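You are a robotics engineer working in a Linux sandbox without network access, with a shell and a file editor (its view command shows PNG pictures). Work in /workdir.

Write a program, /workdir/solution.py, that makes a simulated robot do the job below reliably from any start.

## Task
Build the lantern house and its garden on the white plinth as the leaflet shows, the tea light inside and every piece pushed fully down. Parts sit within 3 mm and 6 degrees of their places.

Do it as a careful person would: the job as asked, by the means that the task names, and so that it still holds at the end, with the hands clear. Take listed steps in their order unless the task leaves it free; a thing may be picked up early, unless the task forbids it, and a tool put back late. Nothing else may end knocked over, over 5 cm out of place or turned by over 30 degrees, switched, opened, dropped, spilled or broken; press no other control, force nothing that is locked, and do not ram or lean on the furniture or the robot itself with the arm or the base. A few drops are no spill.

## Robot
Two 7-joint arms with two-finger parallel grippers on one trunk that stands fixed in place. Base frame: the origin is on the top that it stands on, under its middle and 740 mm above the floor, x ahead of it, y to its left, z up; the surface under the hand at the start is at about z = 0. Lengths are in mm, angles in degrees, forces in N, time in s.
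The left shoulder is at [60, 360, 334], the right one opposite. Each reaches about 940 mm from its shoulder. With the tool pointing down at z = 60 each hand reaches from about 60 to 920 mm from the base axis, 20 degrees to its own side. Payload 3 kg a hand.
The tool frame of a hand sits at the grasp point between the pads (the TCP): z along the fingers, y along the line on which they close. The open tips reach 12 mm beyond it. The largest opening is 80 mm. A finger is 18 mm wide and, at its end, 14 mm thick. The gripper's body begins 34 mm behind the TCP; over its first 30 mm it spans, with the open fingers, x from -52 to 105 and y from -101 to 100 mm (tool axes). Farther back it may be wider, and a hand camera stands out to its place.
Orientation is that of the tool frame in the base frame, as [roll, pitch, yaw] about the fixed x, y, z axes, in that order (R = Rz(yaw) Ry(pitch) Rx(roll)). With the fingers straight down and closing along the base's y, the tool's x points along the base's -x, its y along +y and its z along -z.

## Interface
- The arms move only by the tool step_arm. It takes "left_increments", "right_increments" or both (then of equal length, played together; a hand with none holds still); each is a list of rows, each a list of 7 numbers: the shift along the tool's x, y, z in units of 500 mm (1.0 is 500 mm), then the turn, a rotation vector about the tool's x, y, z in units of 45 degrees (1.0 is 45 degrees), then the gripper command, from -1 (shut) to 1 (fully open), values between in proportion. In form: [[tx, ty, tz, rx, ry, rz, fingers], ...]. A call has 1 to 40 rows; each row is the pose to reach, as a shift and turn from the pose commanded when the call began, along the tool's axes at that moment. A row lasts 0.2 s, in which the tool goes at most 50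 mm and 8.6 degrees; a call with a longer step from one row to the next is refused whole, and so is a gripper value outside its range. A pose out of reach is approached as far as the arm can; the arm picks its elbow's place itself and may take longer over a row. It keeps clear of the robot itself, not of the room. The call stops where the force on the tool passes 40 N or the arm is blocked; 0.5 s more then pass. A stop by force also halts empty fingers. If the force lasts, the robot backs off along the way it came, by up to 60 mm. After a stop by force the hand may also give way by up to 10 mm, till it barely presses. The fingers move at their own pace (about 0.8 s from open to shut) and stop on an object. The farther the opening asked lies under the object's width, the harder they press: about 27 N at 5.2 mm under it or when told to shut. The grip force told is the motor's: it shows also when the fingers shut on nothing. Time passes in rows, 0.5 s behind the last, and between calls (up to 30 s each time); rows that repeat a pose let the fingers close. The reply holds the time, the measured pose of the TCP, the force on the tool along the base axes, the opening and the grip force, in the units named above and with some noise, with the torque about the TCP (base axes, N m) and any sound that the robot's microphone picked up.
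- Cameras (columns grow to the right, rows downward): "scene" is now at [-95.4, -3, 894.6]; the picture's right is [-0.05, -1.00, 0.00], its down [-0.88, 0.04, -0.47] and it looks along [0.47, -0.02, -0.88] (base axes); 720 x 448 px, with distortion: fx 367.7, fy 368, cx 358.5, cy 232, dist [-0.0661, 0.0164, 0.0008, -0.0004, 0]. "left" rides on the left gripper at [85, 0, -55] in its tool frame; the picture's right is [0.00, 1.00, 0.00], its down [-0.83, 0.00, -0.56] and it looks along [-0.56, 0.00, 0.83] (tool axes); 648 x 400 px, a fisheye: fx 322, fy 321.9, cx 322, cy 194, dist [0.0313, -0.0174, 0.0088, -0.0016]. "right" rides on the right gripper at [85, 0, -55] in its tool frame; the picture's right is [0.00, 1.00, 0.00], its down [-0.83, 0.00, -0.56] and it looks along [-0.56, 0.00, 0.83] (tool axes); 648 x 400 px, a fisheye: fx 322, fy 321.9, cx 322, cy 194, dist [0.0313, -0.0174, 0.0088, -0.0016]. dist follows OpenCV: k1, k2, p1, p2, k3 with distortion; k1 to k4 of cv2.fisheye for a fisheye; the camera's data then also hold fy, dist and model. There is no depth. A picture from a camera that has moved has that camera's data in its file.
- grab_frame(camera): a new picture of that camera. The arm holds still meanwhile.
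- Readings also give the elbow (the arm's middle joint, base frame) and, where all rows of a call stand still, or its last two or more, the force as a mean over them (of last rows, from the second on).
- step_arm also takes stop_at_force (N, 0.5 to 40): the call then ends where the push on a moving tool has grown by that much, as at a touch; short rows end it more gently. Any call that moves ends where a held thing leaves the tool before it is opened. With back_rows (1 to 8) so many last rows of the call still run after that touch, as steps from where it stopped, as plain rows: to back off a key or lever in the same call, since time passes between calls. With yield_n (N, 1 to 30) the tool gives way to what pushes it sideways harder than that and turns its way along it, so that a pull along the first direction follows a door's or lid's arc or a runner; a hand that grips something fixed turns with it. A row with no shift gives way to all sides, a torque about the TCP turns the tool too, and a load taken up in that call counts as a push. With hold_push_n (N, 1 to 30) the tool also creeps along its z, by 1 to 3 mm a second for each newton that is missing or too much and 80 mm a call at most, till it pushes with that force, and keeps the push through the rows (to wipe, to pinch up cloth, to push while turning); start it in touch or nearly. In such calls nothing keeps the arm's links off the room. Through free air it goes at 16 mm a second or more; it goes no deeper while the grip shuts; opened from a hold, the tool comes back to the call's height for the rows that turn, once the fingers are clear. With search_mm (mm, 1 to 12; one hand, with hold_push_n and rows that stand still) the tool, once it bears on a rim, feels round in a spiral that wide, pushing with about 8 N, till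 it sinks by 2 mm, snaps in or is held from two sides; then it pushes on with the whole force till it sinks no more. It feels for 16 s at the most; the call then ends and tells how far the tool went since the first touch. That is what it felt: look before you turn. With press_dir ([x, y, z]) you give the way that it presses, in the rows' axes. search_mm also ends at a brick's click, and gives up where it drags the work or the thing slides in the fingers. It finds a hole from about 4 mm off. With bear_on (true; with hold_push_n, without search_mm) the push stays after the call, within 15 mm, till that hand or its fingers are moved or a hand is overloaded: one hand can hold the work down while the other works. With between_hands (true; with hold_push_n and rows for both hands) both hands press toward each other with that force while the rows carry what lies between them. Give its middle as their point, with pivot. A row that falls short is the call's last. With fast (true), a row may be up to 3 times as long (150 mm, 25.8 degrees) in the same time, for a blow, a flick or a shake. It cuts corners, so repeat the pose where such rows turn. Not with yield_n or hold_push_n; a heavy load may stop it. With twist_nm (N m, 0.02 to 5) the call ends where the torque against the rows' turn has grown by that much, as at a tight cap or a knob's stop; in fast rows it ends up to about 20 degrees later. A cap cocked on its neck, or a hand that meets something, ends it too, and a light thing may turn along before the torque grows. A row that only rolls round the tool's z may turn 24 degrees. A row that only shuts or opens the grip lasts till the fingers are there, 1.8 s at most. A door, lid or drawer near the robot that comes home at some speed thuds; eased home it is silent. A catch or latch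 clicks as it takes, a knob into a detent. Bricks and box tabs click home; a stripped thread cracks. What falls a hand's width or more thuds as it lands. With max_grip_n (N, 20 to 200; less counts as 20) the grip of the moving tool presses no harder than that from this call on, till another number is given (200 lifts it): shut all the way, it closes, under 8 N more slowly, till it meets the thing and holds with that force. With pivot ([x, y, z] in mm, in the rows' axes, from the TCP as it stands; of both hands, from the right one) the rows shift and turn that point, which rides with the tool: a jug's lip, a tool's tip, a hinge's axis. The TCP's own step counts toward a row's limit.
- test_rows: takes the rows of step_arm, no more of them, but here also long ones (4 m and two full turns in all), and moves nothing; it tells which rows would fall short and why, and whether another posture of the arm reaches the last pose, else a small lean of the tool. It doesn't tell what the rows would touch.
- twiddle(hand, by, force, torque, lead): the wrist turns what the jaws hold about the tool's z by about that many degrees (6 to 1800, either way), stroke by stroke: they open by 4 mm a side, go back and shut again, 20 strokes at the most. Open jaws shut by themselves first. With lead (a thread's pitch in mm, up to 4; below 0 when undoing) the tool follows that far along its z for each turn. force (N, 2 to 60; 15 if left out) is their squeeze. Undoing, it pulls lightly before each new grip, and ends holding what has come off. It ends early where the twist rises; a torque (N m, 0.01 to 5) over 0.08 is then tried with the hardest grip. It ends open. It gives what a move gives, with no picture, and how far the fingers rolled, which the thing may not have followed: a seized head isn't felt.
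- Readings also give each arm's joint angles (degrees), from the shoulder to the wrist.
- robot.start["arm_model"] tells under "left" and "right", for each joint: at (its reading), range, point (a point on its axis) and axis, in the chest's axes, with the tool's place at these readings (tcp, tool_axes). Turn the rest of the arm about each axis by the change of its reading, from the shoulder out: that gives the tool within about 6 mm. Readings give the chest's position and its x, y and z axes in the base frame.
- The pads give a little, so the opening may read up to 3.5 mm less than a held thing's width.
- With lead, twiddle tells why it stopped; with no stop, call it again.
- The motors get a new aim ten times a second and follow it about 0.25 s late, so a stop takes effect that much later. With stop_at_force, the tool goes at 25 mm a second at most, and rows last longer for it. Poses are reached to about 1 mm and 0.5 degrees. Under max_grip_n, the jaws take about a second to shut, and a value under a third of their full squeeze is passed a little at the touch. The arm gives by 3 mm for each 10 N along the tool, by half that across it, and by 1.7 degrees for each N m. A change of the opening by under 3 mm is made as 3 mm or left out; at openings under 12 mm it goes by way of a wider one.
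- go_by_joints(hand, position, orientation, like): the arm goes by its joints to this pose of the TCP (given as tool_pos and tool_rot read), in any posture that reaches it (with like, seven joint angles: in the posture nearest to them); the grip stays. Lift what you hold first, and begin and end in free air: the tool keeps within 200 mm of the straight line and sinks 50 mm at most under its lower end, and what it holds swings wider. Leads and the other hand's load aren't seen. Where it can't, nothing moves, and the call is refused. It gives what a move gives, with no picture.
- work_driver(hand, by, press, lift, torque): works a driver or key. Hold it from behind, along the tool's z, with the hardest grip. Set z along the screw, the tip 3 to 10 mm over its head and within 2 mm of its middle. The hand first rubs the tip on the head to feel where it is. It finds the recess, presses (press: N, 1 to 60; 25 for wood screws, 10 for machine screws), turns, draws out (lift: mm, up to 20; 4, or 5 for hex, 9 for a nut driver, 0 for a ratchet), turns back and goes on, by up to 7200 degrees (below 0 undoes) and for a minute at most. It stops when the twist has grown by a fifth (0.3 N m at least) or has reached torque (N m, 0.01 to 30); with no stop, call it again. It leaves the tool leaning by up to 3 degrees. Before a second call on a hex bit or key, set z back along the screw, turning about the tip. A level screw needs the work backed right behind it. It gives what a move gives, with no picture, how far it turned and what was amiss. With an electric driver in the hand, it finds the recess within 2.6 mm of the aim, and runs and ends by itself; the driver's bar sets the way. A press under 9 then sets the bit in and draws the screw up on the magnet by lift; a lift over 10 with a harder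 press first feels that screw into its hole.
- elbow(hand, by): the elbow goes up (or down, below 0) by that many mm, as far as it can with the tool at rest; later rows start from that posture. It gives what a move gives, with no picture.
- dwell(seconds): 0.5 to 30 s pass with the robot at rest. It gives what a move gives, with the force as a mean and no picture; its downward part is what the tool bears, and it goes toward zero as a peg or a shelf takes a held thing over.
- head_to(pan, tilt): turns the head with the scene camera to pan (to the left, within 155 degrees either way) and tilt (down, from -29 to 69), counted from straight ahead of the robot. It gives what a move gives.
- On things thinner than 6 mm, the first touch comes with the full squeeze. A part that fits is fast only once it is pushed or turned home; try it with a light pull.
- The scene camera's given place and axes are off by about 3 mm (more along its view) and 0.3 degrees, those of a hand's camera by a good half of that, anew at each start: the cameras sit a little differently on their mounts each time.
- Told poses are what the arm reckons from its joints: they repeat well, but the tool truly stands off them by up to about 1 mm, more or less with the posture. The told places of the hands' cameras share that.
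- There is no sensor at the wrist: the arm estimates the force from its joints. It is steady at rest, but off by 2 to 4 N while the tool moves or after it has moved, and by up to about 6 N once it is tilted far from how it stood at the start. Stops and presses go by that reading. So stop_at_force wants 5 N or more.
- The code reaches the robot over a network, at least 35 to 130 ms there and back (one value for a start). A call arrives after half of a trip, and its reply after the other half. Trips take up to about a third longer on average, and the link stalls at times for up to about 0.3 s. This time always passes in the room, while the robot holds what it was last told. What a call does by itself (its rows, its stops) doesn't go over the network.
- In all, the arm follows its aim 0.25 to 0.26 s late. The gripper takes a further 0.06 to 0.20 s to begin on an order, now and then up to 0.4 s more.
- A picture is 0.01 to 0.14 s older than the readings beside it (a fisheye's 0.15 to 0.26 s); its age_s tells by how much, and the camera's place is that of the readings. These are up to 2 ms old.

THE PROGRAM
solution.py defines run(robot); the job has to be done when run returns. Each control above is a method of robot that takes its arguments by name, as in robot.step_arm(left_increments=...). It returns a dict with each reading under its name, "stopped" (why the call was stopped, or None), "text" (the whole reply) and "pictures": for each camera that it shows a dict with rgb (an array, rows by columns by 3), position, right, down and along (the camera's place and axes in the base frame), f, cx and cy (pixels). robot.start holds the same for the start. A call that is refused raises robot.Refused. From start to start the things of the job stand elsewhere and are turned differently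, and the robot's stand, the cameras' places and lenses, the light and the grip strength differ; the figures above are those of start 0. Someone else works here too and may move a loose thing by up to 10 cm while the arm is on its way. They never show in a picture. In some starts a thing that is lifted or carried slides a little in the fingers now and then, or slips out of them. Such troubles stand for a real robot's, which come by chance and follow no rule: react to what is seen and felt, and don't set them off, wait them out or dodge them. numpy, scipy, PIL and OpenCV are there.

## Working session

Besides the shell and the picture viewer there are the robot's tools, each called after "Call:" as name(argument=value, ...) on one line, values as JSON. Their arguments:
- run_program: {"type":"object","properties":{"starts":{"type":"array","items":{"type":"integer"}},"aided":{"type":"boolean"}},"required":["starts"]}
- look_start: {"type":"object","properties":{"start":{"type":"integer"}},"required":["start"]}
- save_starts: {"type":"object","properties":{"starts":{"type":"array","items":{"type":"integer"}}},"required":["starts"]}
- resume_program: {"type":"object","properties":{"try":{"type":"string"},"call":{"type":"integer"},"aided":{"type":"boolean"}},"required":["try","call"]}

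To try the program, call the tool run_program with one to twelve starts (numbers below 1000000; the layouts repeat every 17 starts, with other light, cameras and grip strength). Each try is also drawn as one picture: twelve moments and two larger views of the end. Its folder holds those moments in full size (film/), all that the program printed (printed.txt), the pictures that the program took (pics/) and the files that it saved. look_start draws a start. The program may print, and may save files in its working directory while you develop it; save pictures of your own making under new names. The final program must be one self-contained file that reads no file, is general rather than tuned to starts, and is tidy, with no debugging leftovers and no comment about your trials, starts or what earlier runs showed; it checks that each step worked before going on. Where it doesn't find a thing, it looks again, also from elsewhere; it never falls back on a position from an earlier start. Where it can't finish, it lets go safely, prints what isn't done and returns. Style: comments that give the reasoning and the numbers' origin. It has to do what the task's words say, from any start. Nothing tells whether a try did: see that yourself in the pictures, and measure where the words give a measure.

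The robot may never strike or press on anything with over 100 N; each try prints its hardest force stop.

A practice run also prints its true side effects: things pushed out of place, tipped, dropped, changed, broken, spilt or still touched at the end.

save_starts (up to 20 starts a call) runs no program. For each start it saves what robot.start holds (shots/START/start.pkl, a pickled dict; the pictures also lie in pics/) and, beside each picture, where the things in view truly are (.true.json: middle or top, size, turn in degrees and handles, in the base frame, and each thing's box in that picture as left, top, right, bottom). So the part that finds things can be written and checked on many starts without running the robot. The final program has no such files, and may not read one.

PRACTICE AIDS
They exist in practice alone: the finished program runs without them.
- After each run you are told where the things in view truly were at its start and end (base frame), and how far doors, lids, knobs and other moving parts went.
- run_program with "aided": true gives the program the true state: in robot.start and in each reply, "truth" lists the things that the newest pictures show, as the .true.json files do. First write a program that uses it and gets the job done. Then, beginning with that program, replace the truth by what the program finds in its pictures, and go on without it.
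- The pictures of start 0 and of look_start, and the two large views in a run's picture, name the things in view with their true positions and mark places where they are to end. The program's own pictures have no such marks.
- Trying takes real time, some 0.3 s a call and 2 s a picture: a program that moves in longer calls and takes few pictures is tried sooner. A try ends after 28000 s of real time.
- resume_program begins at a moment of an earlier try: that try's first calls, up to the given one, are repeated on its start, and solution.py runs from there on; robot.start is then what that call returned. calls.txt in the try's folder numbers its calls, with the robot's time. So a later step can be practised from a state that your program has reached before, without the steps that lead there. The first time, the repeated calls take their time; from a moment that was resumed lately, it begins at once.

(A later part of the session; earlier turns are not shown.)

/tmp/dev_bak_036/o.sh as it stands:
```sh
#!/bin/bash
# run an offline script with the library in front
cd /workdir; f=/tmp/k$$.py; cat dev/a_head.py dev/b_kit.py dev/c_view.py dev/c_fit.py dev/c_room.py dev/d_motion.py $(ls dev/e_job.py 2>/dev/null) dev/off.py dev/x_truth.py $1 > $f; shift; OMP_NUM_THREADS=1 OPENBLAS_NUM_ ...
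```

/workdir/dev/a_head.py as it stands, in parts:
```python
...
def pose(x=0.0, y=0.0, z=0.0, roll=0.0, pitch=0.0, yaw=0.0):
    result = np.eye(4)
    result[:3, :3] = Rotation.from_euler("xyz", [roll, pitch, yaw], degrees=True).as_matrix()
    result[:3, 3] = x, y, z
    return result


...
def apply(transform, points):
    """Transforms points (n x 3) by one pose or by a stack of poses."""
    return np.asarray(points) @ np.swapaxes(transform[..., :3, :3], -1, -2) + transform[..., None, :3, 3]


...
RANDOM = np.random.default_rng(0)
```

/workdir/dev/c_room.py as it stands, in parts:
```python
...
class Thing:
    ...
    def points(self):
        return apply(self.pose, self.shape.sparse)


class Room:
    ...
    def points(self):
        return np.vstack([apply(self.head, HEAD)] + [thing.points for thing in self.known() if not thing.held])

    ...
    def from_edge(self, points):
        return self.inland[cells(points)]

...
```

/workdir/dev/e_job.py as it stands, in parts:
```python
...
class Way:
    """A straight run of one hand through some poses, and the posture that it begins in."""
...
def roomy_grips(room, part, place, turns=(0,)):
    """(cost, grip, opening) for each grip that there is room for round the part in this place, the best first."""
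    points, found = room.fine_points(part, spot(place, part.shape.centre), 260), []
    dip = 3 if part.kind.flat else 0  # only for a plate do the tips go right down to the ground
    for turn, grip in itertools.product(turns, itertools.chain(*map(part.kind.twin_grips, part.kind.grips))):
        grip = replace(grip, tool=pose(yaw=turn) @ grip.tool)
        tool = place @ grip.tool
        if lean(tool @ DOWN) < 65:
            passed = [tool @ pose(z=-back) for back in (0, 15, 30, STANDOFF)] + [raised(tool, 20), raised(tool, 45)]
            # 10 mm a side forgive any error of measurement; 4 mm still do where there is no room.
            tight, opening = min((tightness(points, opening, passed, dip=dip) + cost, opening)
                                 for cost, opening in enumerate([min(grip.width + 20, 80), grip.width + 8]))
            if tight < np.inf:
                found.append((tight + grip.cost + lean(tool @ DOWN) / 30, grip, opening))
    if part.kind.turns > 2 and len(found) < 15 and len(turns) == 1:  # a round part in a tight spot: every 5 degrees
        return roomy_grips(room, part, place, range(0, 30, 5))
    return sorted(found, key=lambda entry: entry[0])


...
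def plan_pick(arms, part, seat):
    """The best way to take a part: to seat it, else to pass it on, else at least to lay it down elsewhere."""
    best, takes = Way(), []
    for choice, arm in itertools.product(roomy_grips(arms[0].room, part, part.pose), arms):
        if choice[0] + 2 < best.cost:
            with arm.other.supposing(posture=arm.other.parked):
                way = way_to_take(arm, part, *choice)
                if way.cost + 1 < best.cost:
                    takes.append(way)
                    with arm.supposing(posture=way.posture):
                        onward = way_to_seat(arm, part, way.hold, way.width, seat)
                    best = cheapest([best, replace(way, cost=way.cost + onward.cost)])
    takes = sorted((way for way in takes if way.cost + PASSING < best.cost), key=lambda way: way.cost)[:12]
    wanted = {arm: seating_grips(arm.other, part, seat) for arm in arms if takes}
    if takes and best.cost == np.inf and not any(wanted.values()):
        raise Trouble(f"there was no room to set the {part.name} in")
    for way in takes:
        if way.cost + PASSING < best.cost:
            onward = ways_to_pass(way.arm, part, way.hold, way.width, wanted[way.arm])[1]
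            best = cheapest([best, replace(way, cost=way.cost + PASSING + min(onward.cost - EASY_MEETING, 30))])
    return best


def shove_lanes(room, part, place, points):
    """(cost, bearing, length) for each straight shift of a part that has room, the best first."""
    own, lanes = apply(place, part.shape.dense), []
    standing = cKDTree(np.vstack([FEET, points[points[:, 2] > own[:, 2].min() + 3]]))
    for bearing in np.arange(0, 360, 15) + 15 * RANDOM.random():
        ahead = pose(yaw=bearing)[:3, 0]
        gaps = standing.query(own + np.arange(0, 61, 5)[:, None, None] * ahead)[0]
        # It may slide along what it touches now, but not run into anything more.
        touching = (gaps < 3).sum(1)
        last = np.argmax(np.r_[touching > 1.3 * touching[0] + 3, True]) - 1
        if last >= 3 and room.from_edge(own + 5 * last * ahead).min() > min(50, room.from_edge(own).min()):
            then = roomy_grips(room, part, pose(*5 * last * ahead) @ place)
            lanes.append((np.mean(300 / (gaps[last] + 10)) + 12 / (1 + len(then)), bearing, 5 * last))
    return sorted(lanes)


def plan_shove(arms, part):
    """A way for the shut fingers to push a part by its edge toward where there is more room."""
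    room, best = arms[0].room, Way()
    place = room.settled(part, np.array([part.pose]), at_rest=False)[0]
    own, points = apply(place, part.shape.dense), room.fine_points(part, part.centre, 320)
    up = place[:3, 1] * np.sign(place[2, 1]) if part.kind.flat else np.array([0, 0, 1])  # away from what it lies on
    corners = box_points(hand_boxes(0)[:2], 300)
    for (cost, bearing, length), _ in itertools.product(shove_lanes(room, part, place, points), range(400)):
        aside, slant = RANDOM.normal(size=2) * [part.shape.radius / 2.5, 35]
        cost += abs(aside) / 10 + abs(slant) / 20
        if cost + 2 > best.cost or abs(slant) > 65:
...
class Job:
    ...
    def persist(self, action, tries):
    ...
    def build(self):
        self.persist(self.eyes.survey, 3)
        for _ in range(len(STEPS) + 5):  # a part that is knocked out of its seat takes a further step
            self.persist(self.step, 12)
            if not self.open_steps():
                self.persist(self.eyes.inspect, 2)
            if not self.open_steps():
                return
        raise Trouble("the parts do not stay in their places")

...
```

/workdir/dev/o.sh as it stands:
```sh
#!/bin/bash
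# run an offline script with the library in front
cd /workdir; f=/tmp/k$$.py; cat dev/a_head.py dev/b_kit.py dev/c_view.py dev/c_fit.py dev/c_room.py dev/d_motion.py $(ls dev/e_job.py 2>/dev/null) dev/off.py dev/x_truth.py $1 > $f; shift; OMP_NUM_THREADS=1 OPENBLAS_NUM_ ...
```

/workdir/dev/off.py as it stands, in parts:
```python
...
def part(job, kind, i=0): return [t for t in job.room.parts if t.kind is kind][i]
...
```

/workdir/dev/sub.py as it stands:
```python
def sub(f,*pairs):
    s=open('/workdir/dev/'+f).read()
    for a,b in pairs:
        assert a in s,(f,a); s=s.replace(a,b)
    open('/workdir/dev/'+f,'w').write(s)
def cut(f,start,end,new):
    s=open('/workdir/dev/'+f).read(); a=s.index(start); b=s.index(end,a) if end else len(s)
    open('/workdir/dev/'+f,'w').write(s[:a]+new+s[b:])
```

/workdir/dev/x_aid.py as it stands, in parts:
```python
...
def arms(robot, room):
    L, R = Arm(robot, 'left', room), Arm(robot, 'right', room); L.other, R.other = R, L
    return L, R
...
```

```bash
cd /workdir; for r in 039_start75 040_start78; do grep -v "  pass\|^OFF\|^      #\|  locate [a-z]\|  aim" runs/$r/log.txt | cut -c1-165 | head -40; echo; done
```

```text
resume (np.float64(4.599999999999886), '/workdir/runs/036_start75/s0335.pkl')
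== #335 side wall t=609.8 cpu=1
  ALARM side wall [341] TRUE d [62.9 -0.   0.3] tilt 90
  locate* side wall [344, 347] True [s1.00 c0.85 g0.83 e0.96] [268.8  86.9   2.3] yaw -175 lean 90 TRUE d [0.8 0.9 0.3] tilt 90 [6.8 6.8 4.9] 2.3s
  locate* side wall [350, 356] True [s1.00 c0.96 g0.96 e0.90] [269.   86.7   2.3] yaw -175 lean 90 TRUE d [1.  0.7 0.3] tilt 90 [7.4 7.4 7.4] 2.2s
  locate* side wall [360, 364] True [s1.00 c0.97 g0.96 e0.90] [269.   86.7   2.2] yaw -175 lean 90 TRUE d [1.  0.7 0.2] tilt 90 [7.4 7.4 7.4] 2.1s
  plan 52.5 ('right', 56, 76, 90, 3) 1.7s
  #375 take w 54.8 [s1.00 c0.95 g0.93 e0.88]
  hold side wall [384, 385] [s0.97 c0.97 g0.43 e0.79] [-0.3  0.1  0.2  0.3 -0.2  0.1] w 54.8 TRUE d [0.7 0.8 0.9] tilt 60
  #388 take w 3.5 [s1.00 c0.95 g0.93 e0.88]
  hold side wall [399, 400] [s0.78 c0.84 g0.55 e0.88] [ 0.3 -0.3  0.1 -0.  -0.2 -0. ] w 3.5 TRUE d [-0.4  0.6  0.4] tilt 46
  #403 take w 3.5 [s1.00 c0.95 g0.93 e0.88]
  hold side wall [414, 415] [s0.79 c0.93 g0.62 e0.92] [ 0.5 -0.9  0.2  0.1  0.1  0.2] w 3.5 TRUE d [0.8 0.9 0.5] tilt 0 dyaw -0.6
  confirm side wall [424, 425] True [s0.78 c0.43 g0.34 e0.73] [ 0.5 -0.1  0.1  0.   0.  -0.1] 0.5 TRUE d [ 1.7  1.  -0.1] tilt 0 dyaw -0.4
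seated

resume (np.float64(0.0), '/workdir/runs/036_start78/s0521.pkl')
== #521 dark fir half t=982.9 cpu=2
  locate* dark fir half [530, 533] True [s0.98 c0.94 g0.41 e0.86] [489.7  56.   22.3] yaw -172 lean 95 TRUE d [ 0.7  0.5 -0.6] tilt 94 [5.9 5.8 3.7] 1.6s
  plan inf None 0.1s
  #533 shove 27.7 ('left', array([480.5,  56.6,  38.9]), array([421.2,  23.4,  38.9])) 15.4s
Trying again, as there was no room to grip the dark fir half.
== #541 dark fir half t=1036.3 cpu=21
  locate* dark fir half [548, 551] True [s0.99 c0.94 g0.42 e0.85] [489.8  55.4  21.7] yaw -174 lean 94 TRUE d [ 0.8 -0.1 -0.2] tilt 94 [5.9 5.8 3.3] 1.5s
  plan inf None 0.1s
  #551 shove 25.6 ('left', array([482.2,  59.7,  44.6]), array([427.4,  19.4,  44.6])) 10.2s
Trying again, as there was no room to grip the dark fir half.
== #559 dark fir half t=1080.1 cpu=35
  locate* dark fir half [566, 569] True [s0.98 c0.94 g0.42 e0.87] [489.8  55.3  21.2] yaw -176 lean 94 TRUE d [ 0.8  0.8 -0.8] tilt 94 [6. 6. 6.] 1.5s
  plan inf None 0.1s
  #569 shove 27.7 ('left', array([479.5,  62.2,  34.8]), array([431.6,  14. ,  34.8])) 14.4s
Trying again, as there was no room to grip the dark fir half.
== #576 dark fir half t=1127.2 cpu=53
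  locate* dark fir half [584, 587] True [s0.97 c0.95 g0.44 e0.87] [490.1  54.8  20.8] yaw -177 lean 94 TRUE d [ 0.   0.3 -0.1] tilt 94 [6.  6.  3.8] 1.6s
  plan inf None 0.1s
  #587 shove 32.4 ('right', array([467.1,  93.4,  22.9]), array([456.8,  26.2,  22.9])) 31.5s
Trying again, as there was no room to grip the dark fir half.
== #597 dark fir half t=1195.1 cpu=88
  locate* dark fir half [605, 608] True [s0.99 c0.93 g0.41 e0.86] [489.6  54.4  20.9] yaw -177 lean 94 TRUE d [-0.5 -0.1 -0.1] tilt 94 [5.9 5.8 5.8] 1.7s
  plan inf None 0.1s
  #608 shove 27.9 ('left', array([480.8,  59.5,  34.2]), array([427.6,  17.2,  34.2])) 15.2s
Trying again, as there was no room to grip the dark fir half.
== #616 dark fir half t=1244.6 cpu=107
  locate* dark fir half [623, 626] True [s0.99 c0.94 g0.42 e0.90] [489.4  54.2  20.7] yaw -178 lean 94 TRUE d [-0.6 -0.3 -0.3] tilt 94 [6.  6.  2.8] 1.7s
  plan inf None 0.1s
  #626 shove 32.2 ('left', array([464.9,  -1. ,  27.8]), array([453. ,  66. ,  27.8])) 23.7s
Trying again, as there was no room to grip the dark fir half.
== #634 dark fir half t=1301.5 cpu=135
  locate* dark fir half [641, 644] True [s0.99 c0.94 g0.42 e0.91] [489.7  54.   20.5] yaw -178 lean 94 TRUE d [-0.4 -0.5 -0.4] tilt 94 [6.1 6.  3.3] 1.6s
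  plan inf None 0.1s
  #644 shove 27.5 ('right', array([470.3,  96.1,  24.9]), array([438.1,  36.2,  24.9])) 14.0s
Trying again, as there was no room to grip the dark fir half.
== #653 dark fir half t=1350.9 cpu=153
  locate* dark fir half [661, 664] True [s0.99 c0.95 g0.43 e0.90] [489.8  53.7  20.6] yaw -178 lean 94 TRUE d [-0.2 -0.8 -0.3] tilt 94 [6.1 6.1 2.4] 1.8s
  plan inf None 0.1s
  #664 shove 28.0 ('left', array([471. , 100.1,  24.5]), array([429.3,  46.4,  24.5])) 21.4s
```

```bash
cd /workdir; grep -v "  pass\|^OFF\|^      #\|  locate [a-z]\|  aim" runs/036_start75/log.txt | sed -n '/^== #335/,/^== #574/p' | cut -c1-175 | grep -v "^==\|plan inf" | head -40
```

```text
  ALARM side wall [340] TRUE d [58.9 14.   0.3] tilt 90
  locate* side wall [343, 346] True [s1.00 c0.88 g0.87 e0.95] [272.3  72.3   2.3] yaw -165 lean 90 TRUE d [0.3 0.3 0.3] tilt 90 [7.  7.  4.9] 1.9s
  locate* side wall [349, 352] True [s0.99 c0.97 g0.97 e0.89] [272.8  72.5   1.9] yaw -165 lean 90 TRUE d [ 0.8  0.5 -0.1] tilt 90 [7.6 7.6 7.6] 1.7s
  locate* side wall [355, 358] True [s1.00 c0.97 g0.96 e0.90] [272.8  72.7   1.8] yaw -165 lean 90 TRUE d [ 0.8  0.7 -0.2] tilt 90 [7.6 7.6 7.6] 1.7s
  #358 shove 11.8 ('left', array([345.5,  78.1,  15.5]), array([275.6,  75.3,  15.5])) 7.5s
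Trying again, as there was no room to grip the side wall.
  ALARM side wall [370] TRUE d [15.8  2.7 -0.2] tilt 90
  locate* side wall [373, 377] True [s1.00 c0.95 g0.95 e0.91] [257.7  70.5   2.1] yaw -165 lean 90 TRUE d [0.7 0.5 0.1] tilt 90 [7.3 7.3 7.3] 2.1s
  locate* side wall [382, 386] True [s1.00 c0.96 g0.95 e0.90] [257.8  70.5   2.3] yaw -165 lean 90 TRUE d [0.8 0.5 0.3] tilt 90 [7.4 7.4 7.4] 1.6s
  #386 shove 10.6 ('right', array([328.4,  85.2,  14.7]), array([259.8,  99.5,  14.7])) 7.7s
Trying again, as there was no room to grip the side wall.
  ALARM side wall [403] TRUE d [35.8 16.5  0.3] tilt 90
  locate* side wall [406, 410] True [s1.00 c0.92 g0.91 e0.90] [222.7  54.5   2.3] yaw -144 lean 90 TRUE d [0.7 0.5 0.3] tilt 90 [7.2 7.2 5.1] 1.9s
  locate* side wall [414, 418] True [s1.00 c0.95 g0.95 e0.90] [222.6  54.3   2.1] yaw -144 lean 90 TRUE d [0.6 0.3 0.1] tilt 90 [7.4 7.4 7.4] 1.6s
  #418 shove 9.9 ('left', array([289.9,  80.1,  15.7]), array([222.2,  62.4,  15.7])) 9.7s
Trying again, as there was no room to grip the side wall.
  ALARM side wall [432] TRUE d [43.6 31.3  0.1] tilt 90
  locate* side wall [435, 440] True [s1.00 c0.93 g0.93 e0.87] [178.9  23.9   2. ] yaw -139 lean 90 TRUE d [-0.1  0.9 -0. ] tilt 90 [7.2 7.2 5. ] 1.9s
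  locate* side wall [446, 452] True [s1.00 c0.95 g0.94 e0.89] [179.2  23.7   2.3] yaw -139 lean 90 TRUE d [0.2 0.7 0.3] tilt 90 [7.3 7.3 7.3] 1.9s
  locate* side wall [457, 462] True [s1.00 c0.95 g0.95 e0.89] [179.2  23.7   2.3] yaw -139 lean 90 TRUE d [0.2 0.7 0.3] tilt 90 [7.3 7.3 7.3] 1.8s
  #462 shove 13.8 ('right', array([253.9,  41.1,  15. ]), array([184.1,  46.7,  15. ])) 9.4s
Trying again, as there was no room to grip the side wall.
  ALARM side wall [478] TRUE d [41.2 17.7  0.3] tilt 90
  locate* side wall [481, 488] True [s1.00 c0.92 g0.91 e0.92] [138.6   6.5   2.2] yaw -137 lean 90 TRUE d [0.6 0.5 0.2] tilt 90 [7.2 7.2 5.1] 1.9s
  locate* side wall [495, 499] True [s1.00 c0.94 g0.94 e0.92] [138.6   6.5   2.2] yaw -137 lean 90 TRUE d [0.6 0.5 0.2] tilt 90 [7.3 7.3 7.3] 1.6s
  #499 shove 23.4 ('right', array([143.4,  79.8,  14.9]), array([135.7,  35.5,  14.9])) 8.4s
Trying again, as there was no room to grip the side wall.
  ALARM side wall [516] TRUE d [-2.5 18.5  0.1] tilt 90
  locate* side wall [519, 525] True [s1.00 c0.94 g0.94 e0.89] [141.5 -11.6   2.2] yaw -148 lean 90 TRUE d [0.5 0.4 0.2] tilt 90 [7.3 7.3 4.6] 2.0s
  locate* side wall [533, 536] True [s1.00 c0.96 g0.95 e0.88] [142.3 -10.1   2.1] yaw -148 lean 90 TRUE d [1.3 1.9 0.1] tilt 90 [7.4 7.4 7.4] 1.8s
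  #536 shove 24.6 ('left', array([210.6,   5.6,  14.5]), array([146.8, -23.1,  14.5])) 8.4s
Trying again, as there was no room to grip the side wall.
  ALARM side wall [551] TRUE d [58.3 19.9  0.1] tilt 90
  locate* side wall [555, 558] True [s1.00 c0.90 g0.88 e0.89] [ 85.7 -28.3   2. ] yaw -160 lean 90 TRUE d [ 1.7  1.7 -0. ] tilt 90 [7.  6.9 4. ] 1.9s
  locate* side wall [562, 566] True [s1.00 c0.91 g0.89 e0.89] [ 85.6 -28.2   2.1] yaw -160 lean 90 TRUE d [1.6 1.8 0.1] tilt 90 [7.2 7.2 7.2] 1.8s
  locate* side wall [570, 574] True [s0.99 c0.94 g0.93 e0.89] [ 85.7 -28.3   1.9] yaw -160 lean 90 TRUE d [ 1.7  1.7 -0.1] tilt 90 [7.3 7.3 7.3] 1.7s
  #574 shove inf None 6.8s
Trying again, as there was no room to grip the side wall.
```

```bash
cd /workdir; PYTHONPATH=dev python3 - <<'E'
from sub import *
cut('e_job.py','def shove_lanes','\n\ndef plan_shove','''def shove_lanes(room, part, place, up, points):
    """(cost, bearing, length) for each straight shift of a part toward a spot with more room, the best first."""
    own, lanes = apply(place, part.shape.dense), []
    standing = cKDTree(points[points[:, 2] > own[:, 2].min() + 3])
    for bearing in np.arange(0, 360, 15) + np.degrees(np.arctan2(up[1], up[0])):
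        ahead = pose(yaw=bearing)[:3, 0]
        swept = own + np.arange(0, 181, 5)[:, None, None] * ahead
        gaps, inland = standing.query(swept)[0], room.from_edge(swept).min(1)
        # It may slide along what it touches now, but not run into anything more.
        touching = (gaps < 3).sum(1)
        last = np.argmax(np.r_[(touching > 1.3 * touching[0] + 3) | (inland < min(50, inland[0])), True]) - 1
        if last >= 3 and abs(ahead @ up) < 0.2:  # a leaning plate can only be pushed along its foot
            cost, stop = min((stop / 8 + np.mean(300 / (gaps[stop] + 10))
                              + 24 / (1 + len(roomy_grips(room, part, pose(*5 * stop * ahead) @ place))), stop)
                             for stop in {min(last, stop) for stop in (12, 24, 36)})
            # Chance has a say, so that a shove that moved nothing is not repeated for ever.
            lanes.append((cost + 3 * RANDOM.random(), bearing, min(5 * stop, 70)))
    return sorted(lanes)
''')
sub('e_job.py',("shove_lanes(room, part, place, points)","shove_lanes(room, part, place, up, points)"),
("""    if part.kind.turns > 2 and len(found) < 15 and len(turns) == 1:  # a round part in a tight spot: every 5 degrees
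        return roomy_grips(room, part, place, range(0, 30, 5))
""",""),
("""    best, takes = Way(), []
    for choice, arm in itertools.product(roomy_grips(arms[0].room, part, part.pose), arms):
""","""    best, takes, choices = Way(), [], roomy_grips(arms[0].room, part, part.pose)
    if part.kind.turns > 2 and len(choices) < 30:  # a round part in a tight spot: every 5 degrees
        choices = roomy_grips(arms[0].room, part, part.pose, range(0, 30, 5))
    for choice, arm in itertools.product(choices, arms):
"""),("self.persist(self.step, 12)","self.persist(self.step, 15)"))
E
time (dev/o.sh /tmp/t.py 0 & dev/o.sh /tmp/t.py 1; wait); cat /tmp/simw.py | head -30
```

```text
036_start69 (True, ['pick 27 right w9 l54 7s']) [183.89 336.47  18.44]
036_start75 (True, ['shove 20 left l3 by [ 6. 70.] 15s', 'pick 55 right w56 l0 1s']) [91.11 41.58  1.9 ]
036_start78 (False, ['shove 26 left l11 by [ 0. 70.] 3s', 'shove 15 right l18 by [ 0. 70.] 2s', 'shove 11 left l9 by [ 0. 60.] 1s', 'shove 13 left l6 by [ 0. 70.] 2s']) [492.84 335.15  22.39]
036_start73 (True, ['pick 19 right w9 l55 15s']) [ 119. -480.   19.]
# planning-only simulation: the robot teleports, vision is perfect
import json, types
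class Tele:
    class Refused(Exception): pass
    def __init__(s, start): s.start = start; s.r = {k: v for k, v in start.items() if k != 'pictures'}; s.expect = 0; s.deg = 0
    def put(s, a, q):
        T = a.chain.tools(q)[0]; s.r = dict(s.r, stopped=None); s.deg += np.abs(q - a.posture).max() * (a.load is not None)
        s.r.update({a.name + '_tool_pos': T[:3, 3], a.name + '_tool_rot': Rotation.from_matrix(T[:3, :3]).as_euler('xyz', degrees=True), a.name + '_joint angles': q}); return s.r
    def go_by_joints(s, hand, position, orientation, like): return s.put(s.arms[hand], np.array(like))
    def test_rows(s, **k): return dict(text='')
    def head_to(s, **k): return dict(s.r, stopped=None)
    def step_arm(s, **k):
        a = s.arms['left' if 'left_increments' in k else 'right']; rows = k[a.name + '_increments']; q = a.posture[None]
        for r in rows[::-4][::-1]: q = a.chain.solve(a.tool @ twist(np.array(r[:6]) * [500, 500, 500, 45, 45, 45]), q, 10)[0]
        s.put(a, q[0]); o = (rows[-1][6] + 1) * 40; s.r[a.name + '_width'] = o if o > 0 else a.width if a.load is not None else s.expect; return s.r
def layout(n, rnd=None):
    start = pickle.load(open(f'/workdir/shots/{n}/start.pkl', 'rb')); R = Tele(start); job = Job(R); R.arms = {a.name: a for a in job.arms}; room = job.room
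    L = pickle.load(open('/workdir/dev/layouts.pkl', 'rb'))
    if n not in L: return None
    for t, p in zip(room.bases + room.parts[-4:], L[n][:4] + L[n][-4:]): t.pose = p
    for b, (_, H) in zip(room.boards, BOARDS):
        if b.pose is None: print('no board', n); return None
        room.carry_riders(b)
    for t in room.parts[-4:]:
        if t.pose is None: t.pose = pose(200, 120, 0); print('missing', t.name, n)
    room.floor, room.wall = 0, room.leaflet.centre[0] + 130
    room.table &= (GROUND[..., 0] < room.wall) & (GROUND[..., 0] > -60) & (np.abs(GROUND[..., 1] - room.leaflet.centre[1]) < 610)
    room.inland = CELL * cv2.distanceTransform(np.pad(np.uint8(room.table), 1), cv2.DIST_L2, 5)[1:-1, 1:-1]
    if rnd is not None:
        P = room.plinth; tree = cKDTree(np.vstack([t.points for t in room.known([P])] + [FEET, HEAD])); first = P.pose
real	0m32.743s
user	0m49.386s
sys	0m0.442s
```

```bash
cd /workdir; ls; ls dev; cat dev/mk.sh; wc -l dev/[a-e]_*.py; ls runs | tail -20
```

```text
dev
pics
runs
shots
solution.py
start0
L.sh
a_head.py
b_kit.py
base0.py
c_fit.py
c_room.py
c_view.py
d_motion.py
e1.py
e2.py
e3.py
e4.py
e5.py
e6.py
e7.py
e7b.py
e8.py
e9.py
e_job.py
ins.py
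layouts.pkl
mk.sh
o.sh
off.py
sub.py
t1.py
t_find.py
t_hold.py
t_hold2.py
t_loc.py
t_mc.py
t_replay.py
t_sim.py
t_why.py
vis.py
x_aid.py
x_aided.py
x_drop.py
x_log.py
x_onestep.py
x_resume.py
x_truth.py
#!/bin/bash
cd /workdir; cat dev/a_head.py dev/b_kit.py dev/c_view.py dev/c_fit.py dev/c_room.py dev/d_motion.py dev/e_job.py dev/x_truth.py dev/x_log.py "$@" > solution.py; python3 -c "import solution" && wc -l solution.py
    94 dev/a_head.py
   303 dev/b_kit.py
   215 dev/c_fit.py
   238 dev/c_room.py
   157 dev/c_view.py
   478 dev/d_motion.py
   766 dev/e_job.py
  2251 total
032_start64
032_start65
032_start66
032_start67
033_start67
034_start67
036_start68
036_start69
036_start70
036_start73
036_start74
036_start75
036_start78
036_start79
036_start80
036_start84
037_start69
038_start73
039_start75
040_start78
```

```bash
cd /workdir; cat dev/a_head.py dev/b_kit.py
```

```text
"""Builds the lantern house and its garden on the plinth, in the leaflet's order."""
import contextlib
import copy
import itertools
from dataclasses import dataclass, replace

import cv2
import numpy as np
from scipy.spatial import cKDTree
from scipy.spatial.transform import Rotation


class Trouble(Exception):
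    """A step did not work; the caller looks again and retries, or gives up."""


# ---------------------------------------------------------------------------
# Poses: 4 x 4 matrices, in mm and degrees
# ---------------------------------------------------------------------------

def pose(x=0.0, y=0.0, z=0.0, roll=0.0, pitch=0.0, yaw=0.0):
    result = np.eye(4)
    result[:3, :3] = Rotation.from_euler("xyz", [roll, pitch, yaw], degrees=True).as_matrix()
    result[:3, 3] = x, y, z
    return result


def frame(origin, z_axis, x_towards):
    """The pose at origin with this z axis and its x as near to x_towards as can be."""
    result = np.eye(4)
    result[:3, 2] = unit(z_axis)
    result[:3, 1] = unit(np.cross(z_axis, x_towards))
    result[:3, 0] = np.cross(result[:3, 1], result[:3, 2])
    result[:3, 3] = origin
    return result


def twist(step):
    """The pose for a shift and a rotation vector (six numbers), or a stack of such."""
    step = np.array(step, float)
    result = np.tile(np.eye(4), step.shape[:-1] + (1, 1))
    result[..., :3, :3] = Rotation.from_rotvec(step[..., 3:], degrees=True).as_matrix()
    result[..., :3, 3] = step[..., :3]
    return result


def between(start, end):
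    """The shift and rotation vector, in start's axes, that lead from start to end."""
    change = inverse(start) @ end
    return np.r_[change[:3, 3], Rotation.from_matrix(change[:3, :3]).as_rotvec(degrees=True)]


def apart(start, end):
    """Distance and angle between two poses."""
    step = between(start, end)
    return norm(step[:3]), norm(step[3:])


def strides(start, end, pace):
    """Poses along the straight way to the end, at most pace mm and 6 degrees apart as far as 40 of them allow."""
    distance, angle = apart(start, end)
    count = int(min(39, max(distance / pace, angle / 6))) + 1
    return list(start @ twist(np.outer(np.arange(1, count + 1) / count, between(start, end))))


def apply(transform, points):
    """Transforms points (n x 3) by one pose or by a stack of poses."""
    return np.asarray(points) @ np.swapaxes(transform[..., :3, :3], -1, -2) + transform[..., None, :3, 3]


def spot(transform, point):
    return transform[:3, :3] @ point + transform[:3, 3]


def raised(transform, height):
    return pose(z=height) @ transform


def heading(transform):
    return np.degrees(np.arctan2(transform[1, 0], transform[0, 0]))


def lean(transform):
    """The angle between a pose's z axis and the vertical."""
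    return np.degrees(np.arccos(np.clip(transform[2, 2], -1, 1)))


def unit(vectors):
    return vectors / (norm(vectors, axis=-1, keepdims=True) + 1e-12)


inverse, norm = np.linalg.inv, np.linalg.norm
DOWN = pose(pitch=180)  # the tool with its fingers straight down
RANDOM = np.random.default_rng(0)


# ---------------------------------------------------------------------------
# The kit: shapes, grips and seats. All sizes are measured in hand-camera
# pictures, rectified onto the part's plane. A part's frame has its origin in
# the middle of its foot and z up; a plate's faces look along y.
# ---------------------------------------------------------------------------

# Each material's tint, log(red / green) and log(blue / green), and its grey level in shade and in full light.
# The first two, what is not modelled and the leaflet's print, are mostly grey but may show any colour.
COLOURS = {"unknown": (0, 0, 20, 255), "print": (0, 0, 120, 255),
           "table": (-0.14, 0.105, 55, 180), "white": (0, 0, 80, 255),
           "wood": (0.2, -0.35, 50, 200), "burnt": (0.2, -0.2, 5, 45), "brown": (0.32, -0.37, 25, 85),
           "red": (0.97, -0.06, 25, 85), "blue": (-0.35, 0.43, 25, 80), "yellow": (0.33, -0.85, 35, 150),
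           "dark green": (-0.45, -0.4, 18, 55), "pale green": (-0.44, -0.64, 30, 90),
           "brick": (0.58, -0.3, 30, 120), "scarlet": (0.9, -0.02, 35, 130), "black": (-0.02, 0.05, 8, 75)}
MATERIALS = list(COLOURS)


def prism(outline, low, high, material, rim=None, place=np.eye(4)):
    """Faces (material, corners) of an anticlockwise outline drawn out along z. A slit to a hole has no sides."""
    bottom, top = (apply(place, [(x, y, z) for x, y in outline]) for z in (low, high))
    strokes = [(outline[i - 1], outline[i]) for i in range(len(outline))]
    sides = [(rim or material, np.array([bottom[i - 1], bottom[i], top[i], top[i - 1]]))
             for i, stroke in enumerate(strokes) if stroke[::-1] not in strokes]
    return [(material, top), (material, bottom[::-1])] + sides


def lathe(profile, place=np.eye(4)):
    """Faces of a turned body; each (radius, height, material) ends a band of that material."""
    faces, ring = [], np.array(circle(0, 0, 1.005, 20))
    for (r0, z0, _), (r1, z1, material) in zip(profile, profile[1:]):
        lower, upper = (apply(place, np.c_[ring * r, np.full(len(ring), z)]) for r, z in ((r0, z0), (r1, z1)))
        if r0 == 0 or r1 == 0:
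            faces.append((material, upper[::-1] if r0 == 0 else lower))
        else:
            faces += [(material, np.array([lower[i - 1], lower[i], upper[i], upper[i - 1]])) for i in range(len(ring))]
    return faces


def circle(x, y, radius, count, first=0, last=360):
    angles = np.radians(np.linspace(first, last, count, endpoint=last - first < 360))
    return list(zip(x + radius * np.cos(angles), y + radius * np.sin(angles)))


def oblong(x, y, length, width):
    return [(x + a * length / 2, y + b * width / 2) for a, b in ((-1, -1), (1, -1), (1, 1), (-1, 1))]


def mirrored(half):
    """A symmetric outline from its right half, given from the foot upward."""
    return half + [(-x, z) for x, z in half[::-1] if x]


def plate(half, material, tab=0, marks=(), rim="burnt"):
    """A 4 mm laser-cut plate: burnt rim, a bare 11 mm tab of this length and yellow marks."""
    faces = prism(mirrored(half), -2, 2, material, rim, pose(roll=90))
    if tab:
        faces += prism(oblong(0, 6.5, tab, 11), -2, 2, "wood", place=pose(roll=90))
    for mark in marks:
        faces += prism(mark, -2.2, 2.2, "yellow", place=pose(roll=90))[:2]
    return faces


class Shape:
    """Flat, coloured faces, with sample points on them and along their edges."""

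    def __init__(self, faces, spacing=3.0):
        self.material = np.array([MATERIALS.index(material) for material, _ in faces])
        corners = [np.asarray(points, float) for _, points in faces]
        areas = np.array([np.cross(points, np.roll(points, -1, 0)).sum(0) / 2 for points in corners])
        self.normal, self.anchor = unit(areas), np.array([points[0] for points in corners])
        self.corners = np.unique(np.vstack(corners).round(2), axis=0)
        self.centre = (self.corners.min(0) + self.corners.max(0)) / 2
        self.radius = norm(self.corners - self.centre, axis=1).max()
        # A fisheye bends straight lines, so outlines are drawn in pieces of 20 mm at most.
        self.outlines = [np.vstack([np.linspace(a, b, int(norm(b - a) / 20) + 1, endpoint=False)
                                    for a, b in zip(points, np.roll(points, -1, 0))]) for points in corners]
        self.sample_faces(corners, norm(areas, axis=1), spacing)
        self.sample_edges(corners)
        self.dense = thinned(np.vstack([self.corners, self.edge_point, self.point]), 3)
        self.sparse = thinned(self.dense, 12)

    def sample_faces(self, corners, areas, spacing):
        samples = []
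        for face, points in enumerate(corners):
            plane = frame(points[0], self.normal[face], points[1] - points[0])
            flat = apply(inverse(plane), points)
            steps = [np.linspace(a, b, 2 * int((b - a) / spacing) + 3)[1::2] for a, b in zip(flat.min(0), flat.max(0))]
            grid = np.stack(np.meshgrid(*steps), -1).reshape(-1, 3)
            grid = grid[within(flat, grid)]
            share = areas[face] / max(len(grid), 1)
            height = apply(inverse(plane), self.anchor)[:, 2]
            for mark in np.flatnonzero((self.normal @ self.normal[face] > 0.9999) & (height > 0.01) & (height < 0.5)):
                grid = grid[~within(apply(inverse(plane), corners[mark]), grid)]
            samples.append(np.c_[apply(plane, grid), np.tile([share, face], (len(grid), 1))])
        samples = np.vstack(samples)
        self.point, self.area, self.face = samples[:, :3], samples[:, 3], samples[:, 4].astype(int)

    def sample_edges(self, corners):
        sides = [(face, a, b) for face, points in enumerate(corners) for a, b in zip(points, np.roll(points, -1, 0))]
        owner = {(*a.round(2), *b.round(2)): face for face, a, b in sides}
        samples = []
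        for face, a, b in sides:
            count = min(int(norm(b - a) / 2.5) + 1, 30)
            rest = [*unit(b - a), norm(b - a) / count, face, owner.get((*b.round(2), *a.round(2)), -1)]
            samples.append(np.c_[np.linspace(a, b, 2 * count + 1)[1::2], np.tile(rest, (count, 1))])
        samples = np.vstack(samples)
        self.edge_point, self.edge_way, self.edge_length = samples[:, :3], samples[:, 3:6], samples[:, 6]
        self.edge_face, self.edge_neighbour = samples[:, 7:].astype(int).T


def within(outline, points):
    """Which points lie inside an outline, going by x and y."""
    a, b, x, y = outline, np.roll(outline, -1, 0), points[:, :1], points[:, 1:2]
    crossing = a[:, 0] + (y - a[:, 1]) * (b[:, 0] - a[:, 0]) / (b[:, 1] - a[:, 1] + 1e-12)
    return (((a[:, 1] > y) != (b[:, 1] > y)) & (crossing > x)).sum(1) % 2 == 1


def thinned(points, cell):
    """The first point in each cube of this size."""
    return points[np.sort(np.unique(np.round(points / cell), axis=0, return_index=True)[1])]


@dataclass
class Grip:
    tool: np.ndarray  # the tool's pose in the part's frame
    width: float      # of the part between the pads
    cost: float       # how much less it is liked than the best grip


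def grips(height, width, tilts, cost=0.0, x=0.0, yaw=0.0):
    """Grips at one point, with the tool tilted about its closing line (0: from above, 90: from +x)."""
    return [Grip(pose(yaw=yaw) @ pose(x, 0, height, pitch=tilt) @ DOWN, width, cost) for tilt in tilts]


def rim_grips(width, places, cost=0.0):
    """Grips across the rim of a plate that lies flat, or nearly: (x, z, the closing line's angle to x)."""
    # The tips, 12 mm past the TCP and 18 mm wide, end just short of the plate's underside.
    return [Grip(pose(side * x, -1.5, z, pitch=90 - side * angle) @ pose(roll=90) @ pose(pitch=tilt)
                 @ pose(z=abs(tilt) / 8 - 12), width, cost + abs(tilt) / 10)
            for x, z, angle in places for side in (1, -1) for tilt in (0, 25, -25)]


def face_grips(shape):
    """Grips on a plate's faces from all round its right half, for one that leans on something."""
    found, points = [], shape.dense - shape.centre
    for angle in range(0, 181, 30):
        across, _, along = apply(pose(pitch=-angle), points).T
        x, _, z = shape.centre + pose(pitch=angle)[:3, 2] * (along[np.abs(across) < 3].max() - 6)
        found += grips(z, 4, (angle - 30, angle, angle + 30), 1.5, x)
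    # The gripper's body, 44 mm wide, begins 34 mm behind the TCP.
    behind = [apply(inverse(grip.tool), shape.dense) for grip in found]
    return [grip for grip, local in zip(found, behind) if local[:, 2].min() > -31]


@dataclass
class Kind:
    name: str
    shape: Shape
    turns: int = 1            # it looks the same after 1 / turns of a turn about z
    telltales: tuple = ()     # the materials by which it is sought
    rests: tuple = ((0, 0),)  # (roll, pitch) of the ways it can lie
    entry: float = 0.0        # how far it sinks from the first possible touch to its seat
    grips: tuple = ()

    def __post_init__(self):
        """Adds each grip with the hand turned round, unless that is just a grip on the part's twin side."""
        variants, self.grips = self.grips, []
        for grip in [replace(grip, tool=grip.tool @ pose(yaw=yaw)) for grip in variants for yaw in (0, 180)]:
            if not any(np.abs(twin.tool - old.tool).max() < 0.01 for twin in self.twin_grips(grip) for old in self.grips):
                self.grips.append(grip)

    @property
    def flat(self):
        return np.ptp(self.shape.corners[:, 1]) < 5

    def twins(self):
        return [pose(yaw=360 * i / self.turns) for i in range(self.turns)]

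    def twin_grips(self, grip):
        return [replace(grip, tool=twin @ grip.tool) for twin in self.twins()]

    def apart(self, first, second):
        """Distance between the middles and angle between two poses, not counting turns that change nothing."""
        distance = norm(spot(first, self.shape.centre) - spot(second, self.shape.centre))
        if self.turns > 2:
            return distance, lean(inverse(first) @ second)
        return distance, min(apart(first @ twin, second)[1] for twin in self.twins())


LEANS = (0, 15, 30)


def flat_part(name, faces, telltale, entry, own_grips):
    shape = Shape(faces)
    return Kind(name, shape, 2, (telltale,), ((0, 0), (90, 0)), entry, own_grips + face_grips(shape))


def gable(name, colour, marks):
    outline = [(50, 12), (50, 65.5), (43.6, 70.3), (42.15, 65.5), (42.15, 40.3), (37.85, 40.3), (37.85, 66),
               (35.8, 82.4), (0, 108.4)]
    return flat_part(name, plate(outline, colour, 40, marks), colour, 12,
                     grips(88, 4, LEANS) + rim_grips(40, [(0, 1, 0)]) + rim_grips(58, [(49, 41, 90)], 2))


def fir_outline(foot):
    return [(x, z + foot) for x, z in ((14, 0), (14, 8), (28.2, 8), (15.8, 28), (22.2, 28), (11.6, 48), (16.1, 48))]


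def board(name, places, block=()):
    """A parts board. A holder is 12 mm high and reaches 6 mm beyond the foot that stands in it."""
    faces = prism(oblong(0, 0, 300, 260), 0, 8, "wood")
    for outline in [oblong(x, y, 16.4, foot + 12.4) for _, x, y, foot in places] + list(block):
        faces += prism(outline, 8, 20, "brown")
    return Kind(name, Shape(faces, 6), telltales=("wood",))


STAR = [(r * np.sin(a), 82 + r * np.cos(a)) for r, a in zip([7, 3] * 5, np.radians(np.arange(0, -360, -36)))]
DOOR = gable("door gable", "red", [[(-12, 16), (12, 16)] + circle(0, 45, 12, 9, 0, 180), STAR])
WINDOW = gable("window gable", "blue", [oblong(x, z, 12, 12) for x in (-7, 7) for z in (41, 55)])
WALL = flat_part("side wall", plate(
    [(32.3, 0), (33.8, 5), (33.8, 28), (38.2, 28), (38.2, 5), (39.7, 0), (46, 0), (46, 56)], "wood",
    marks=[oblong(x, z, 9, 9) for x in (-20.5, -9.5, 9.5, 20.5) for z in (25.8, 36.8)]),
    "yellow", 68, grips(52, 4, LEANS) + grips(52, 4, LEANS, 0, 28) + rim_grips(56, [(24, 28, 90), (32, 28, 90), (40, 28, 90)]))
DARK_FIR = flat_part("dark fir half", plate(
    fir_outline(12) + [(7.1, 78), (3.6, 78), (2.15, 74.5), (2.15, 46)], "dark green", 20),
    "dark green", 12, grips(56, 4, LEANS) + grips(68, 4, LEANS, 1) + rim_grips(28, [(0, 8.5, 0)])
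    + rim_grips(56, [(0, 21, 0)], 1))
# With its pads on the faces the hand would lie across the house, so this one goes in held by its top branches.
PALE_FIR = flat_part("pale fir half", plate(
    [(2.15, 34.3), (2.15, 4), (3.7, 0)] + fir_outline(0) + [(0, 80)], "pale green"),
    "pale green", 66, grips(52, 32, LEANS, yaw=90) + rim_grips(28, [(0, -3.5, 0)]) + rim_grips(56, [(0, 9, 0)], 1))
# From each picket a slit leads the outline round the hole beside it.
FENCE = flat_part("picket fence", plate(
    [(29, 12)] + [(x + dx, z) for x in (25, 12.5) for dx, z in (
        (4, 37), (0, 42), (-4, 37), (-4, 33), (-4, 27), (-4, 19), (-8.5, 19), (-8.5, 27), (-4, 27), (-4, 33), (-8.5, 33))]
    + [(4, 37), (0, 42)], "brown", 30, rim="brown"),
    "brown", 12, grips(42, 4, (10, 13), 0, 19) + grips(42, 4, (6,), 0, 23)  # these keep the hand between roof and fir
    + grips(32, 58, LEANS, 2, yaw=90) + rim_grips(58, [(0, 14, 0), (0, 22, 0)]) + rim_grips(30, [(0, 1, 0)], 1))
# The roof's ridge runs along x; its two 4 mm slopes fall at 36.4 degrees.
ROOF = Kind("roof", Shape(
    prism(mirrored([(0, 43), (58, 0), (60.4, 3.2), (0, 48)]), -54.2, 54.2, "white", place=pose(roll=90, yaw=90))
    + plate([(54, 46.6), (54, 65.2), (12, 65.2), (12, 58.5)], "red")),
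    2, ("red", "white"), ((0, 0), (133, 0), (0, 90)), 30,
    grips(62, 4, (0,)) + grips(64, 4, LEANS[1:]) + grips(58, 4, (70,), 1, 44)
    + [Grip(frame([0, 52, 7], np.array([0, -0.805, 0.593]), [1, 0, 0]), 4, 0)]
    + [Grip(frame([46 * end, 34, 20.3], np.array([-end, 0, 0]), [0, 0.805, -0.593]), 4, 0) for end in (1, -1)])
# The chimney's slot runs along x, like the ridge that it straddles.
CHIMNEY = Kind("chimney", Shape(
    prism(mirrored([(2.2, 17), (2.2, 6.3), (9, 0), (11, 0), (11, 40)]), -11, 11, "brick", place=pose(roll=90, yaw=90))
    + prism(oblong(0, 0, 24.6, 24.6), 40, 43.6, "white"), 2),
    2, ("brick",), ((0, 0), (88, 0), (0, 88), (180, 0)), 24,
    grips(40, 25, LEANS) + grips(40, 25, LEANS, 0.5, yaw=90)
    + [grip for yaw in (0, 90) for grip in grips(42, 25, (45,), 1, 5, yaw)]
    + [grip for yaw in (0, 90) for grip in grips(39, 25, (70, 90), 1, 6, yaw)]
    + [grip for x in (5, 10) for yaw in (0, 90) for grip in grips(12, 22, (70, 90, 115, 180), x / 5, x, yaw)]
    + [Grip(pose(yaw=yaw) @ pose(7, 0, 22, 90, 0, -90), 44, 3) for yaw in (0, 90)])
SNOWMAN = Kind("snowman", Shape(lathe(
    [(0, 0, ""), (3, 0, "wood"), (3, 10, "wood"), (8, 10, "white"), (13, 17, "white"), (13, 29, "white"),
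     (9.5, 35.5, "white"), (10.3, 35.6, "scarlet"), (10.3, 39, "scarlet"), (8.5, 39.1, "scarlet"), (10, 43, "white"),
     (10, 50, "white"), (8, 54, "white"), (10.5, 54, "black"), (10.5, 56.5, "black"), (6.3, 56.5, "black"),
     (6.3, 68, "black"), (0, 68, "black")]), 2.5),
    12, ("scarlet", "white", "black"), ((0, 0), (94, 0)), 10,
    grips(70, 12.6, (0,)) + grips(72, 12.6, LEANS[1:]) + grips(69, 12.6, (45,), 2, 6)
    + [grip for x in (4, 8) for grip in grips(22, 26, (90, 115, 65), x / 4, x)]
    + grips(46, 20, (70, 90, 110), 2, 5) + [Grip(pose(5, 0, 34, 90, 0, -90), 68, 3)])
TEA_LIGHT = Kind("tea light", Shape(lathe(
    [(0, 0, ""), (18.9, 0, "white"), (18.9, 18, "white"), (2.3, 18, "white"), (4.7, 25, "yellow"), (3, 31, "yellow"),
     (1, 38, "yellow"), (0, 38, "yellow")]), 2.5),
    12, ("white", "yellow"), ((0, 0), (90, 0), (133, 0)), 4,
    grips(18, 38, (0,)) + grips(20, 38, (7,)) + grips(21, 38, LEANS[1:]) + grips(34, 9, (0, 7, 15, 30), 5)
    + grips(22, 38, (45,), 2, 5) + grips(34, 9, (45, 55), 6, 5) + grips(7, 38, (90, 135, 180)))
PLINTH = Kind("plinth", Shape(
    prism([point for x, y, first in ((126, -71, -90), (126, 71, 0), (-126, 71, 90), (-126, -71, 180))
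           for point in circle(x, y, 14, 5, first, first + 90)], 0, 18, "white", "burnt")
    + [prism(hole, 18, 18.05, "burnt")[0] for hole in [circle(105, -35, 3.2, 10)] + [
        oblong(x, y, length, 4.4) for x, y, length in (
            (0, -14, 40.5), (0, 58, 40.5), (102, 40, 20.5), (-102, 40, 20.5), (48, -68, 30.5), (-48, -68, 30.5))]]
    + lathe([(23.6, 18, ""), (23.6, 22, "wood"), (19.6, 22, "wood"), (19.6, 18, "wood")], pose(y=22)), 5),
    telltales=("white",))
# The leaflet, an A3 sheet, leans back from its foot line, which runs along y.
SHEET = pose(z=8, pitch=-60)
LEAFLET = Kind("leaflet", Shape(prism(oblong(148.5, 0, 297, 420), -3, 0, "print", place=SHEET), 12),
               telltales=("print",))

# What stands in each board's holders at first: (kind, x, y, length of its foot).
LEFT_HOLDERS = [(WALL, -70, -55, 92), (WALL, -5, -55, 92), (DOOR, 60, -55, 40), (WINDOW, 125, -55, 40),
                (DARK_FIR, -5, 75, 20), (DARK_FIR, 60, 75, 20)]
RIGHT_HOLDERS = [(FENCE, -70, -75, 30), (FENCE, -10, -75, 30), (PALE_FIR, 60, -75, 28), (PALE_FIR, 120, -75, 28)]
BOARDS = [(board("house parts board", LEFT_HOLDERS), LEFT_HOLDERS),
          (board("garden parts board", RIGHT_HOLDERS, [oblong(-75, 90, 24, 24)]), RIGHT_HOLDERS)]

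# The leaflet's steps 2 to 10: each part with its seat in the plinth's frame.
STEPS = [(TEA_LIGHT, pose(0, 22, 18)),
         (DOOR, pose(0, -14, 6)), (WINDOW, pose(0, 58, 6)),
         (WALL, pose(40, 22, 18, yaw=90)), (WALL, pose(-40, 22, 18, yaw=90)),
         (ROOF, pose(0, 22, 71, yaw=90)),
         (CHIMNEY, pose(0, 22, 112, yaw=90)),
         (DARK_FIR, pose(102, 40, 6)), (DARK_FIR, pose(-102, 40, 6)),
         (PALE_FIR, pose(102, 40, 18, yaw=90)), (PALE_FIR, pose(-102, 40, 18, yaw=90)),
         (FENCE, pose(48, -68, 6)), (FENCE, pose(-48, -68, 6)),
         (SNOWMAN, pose(105, -35, 8))]
```

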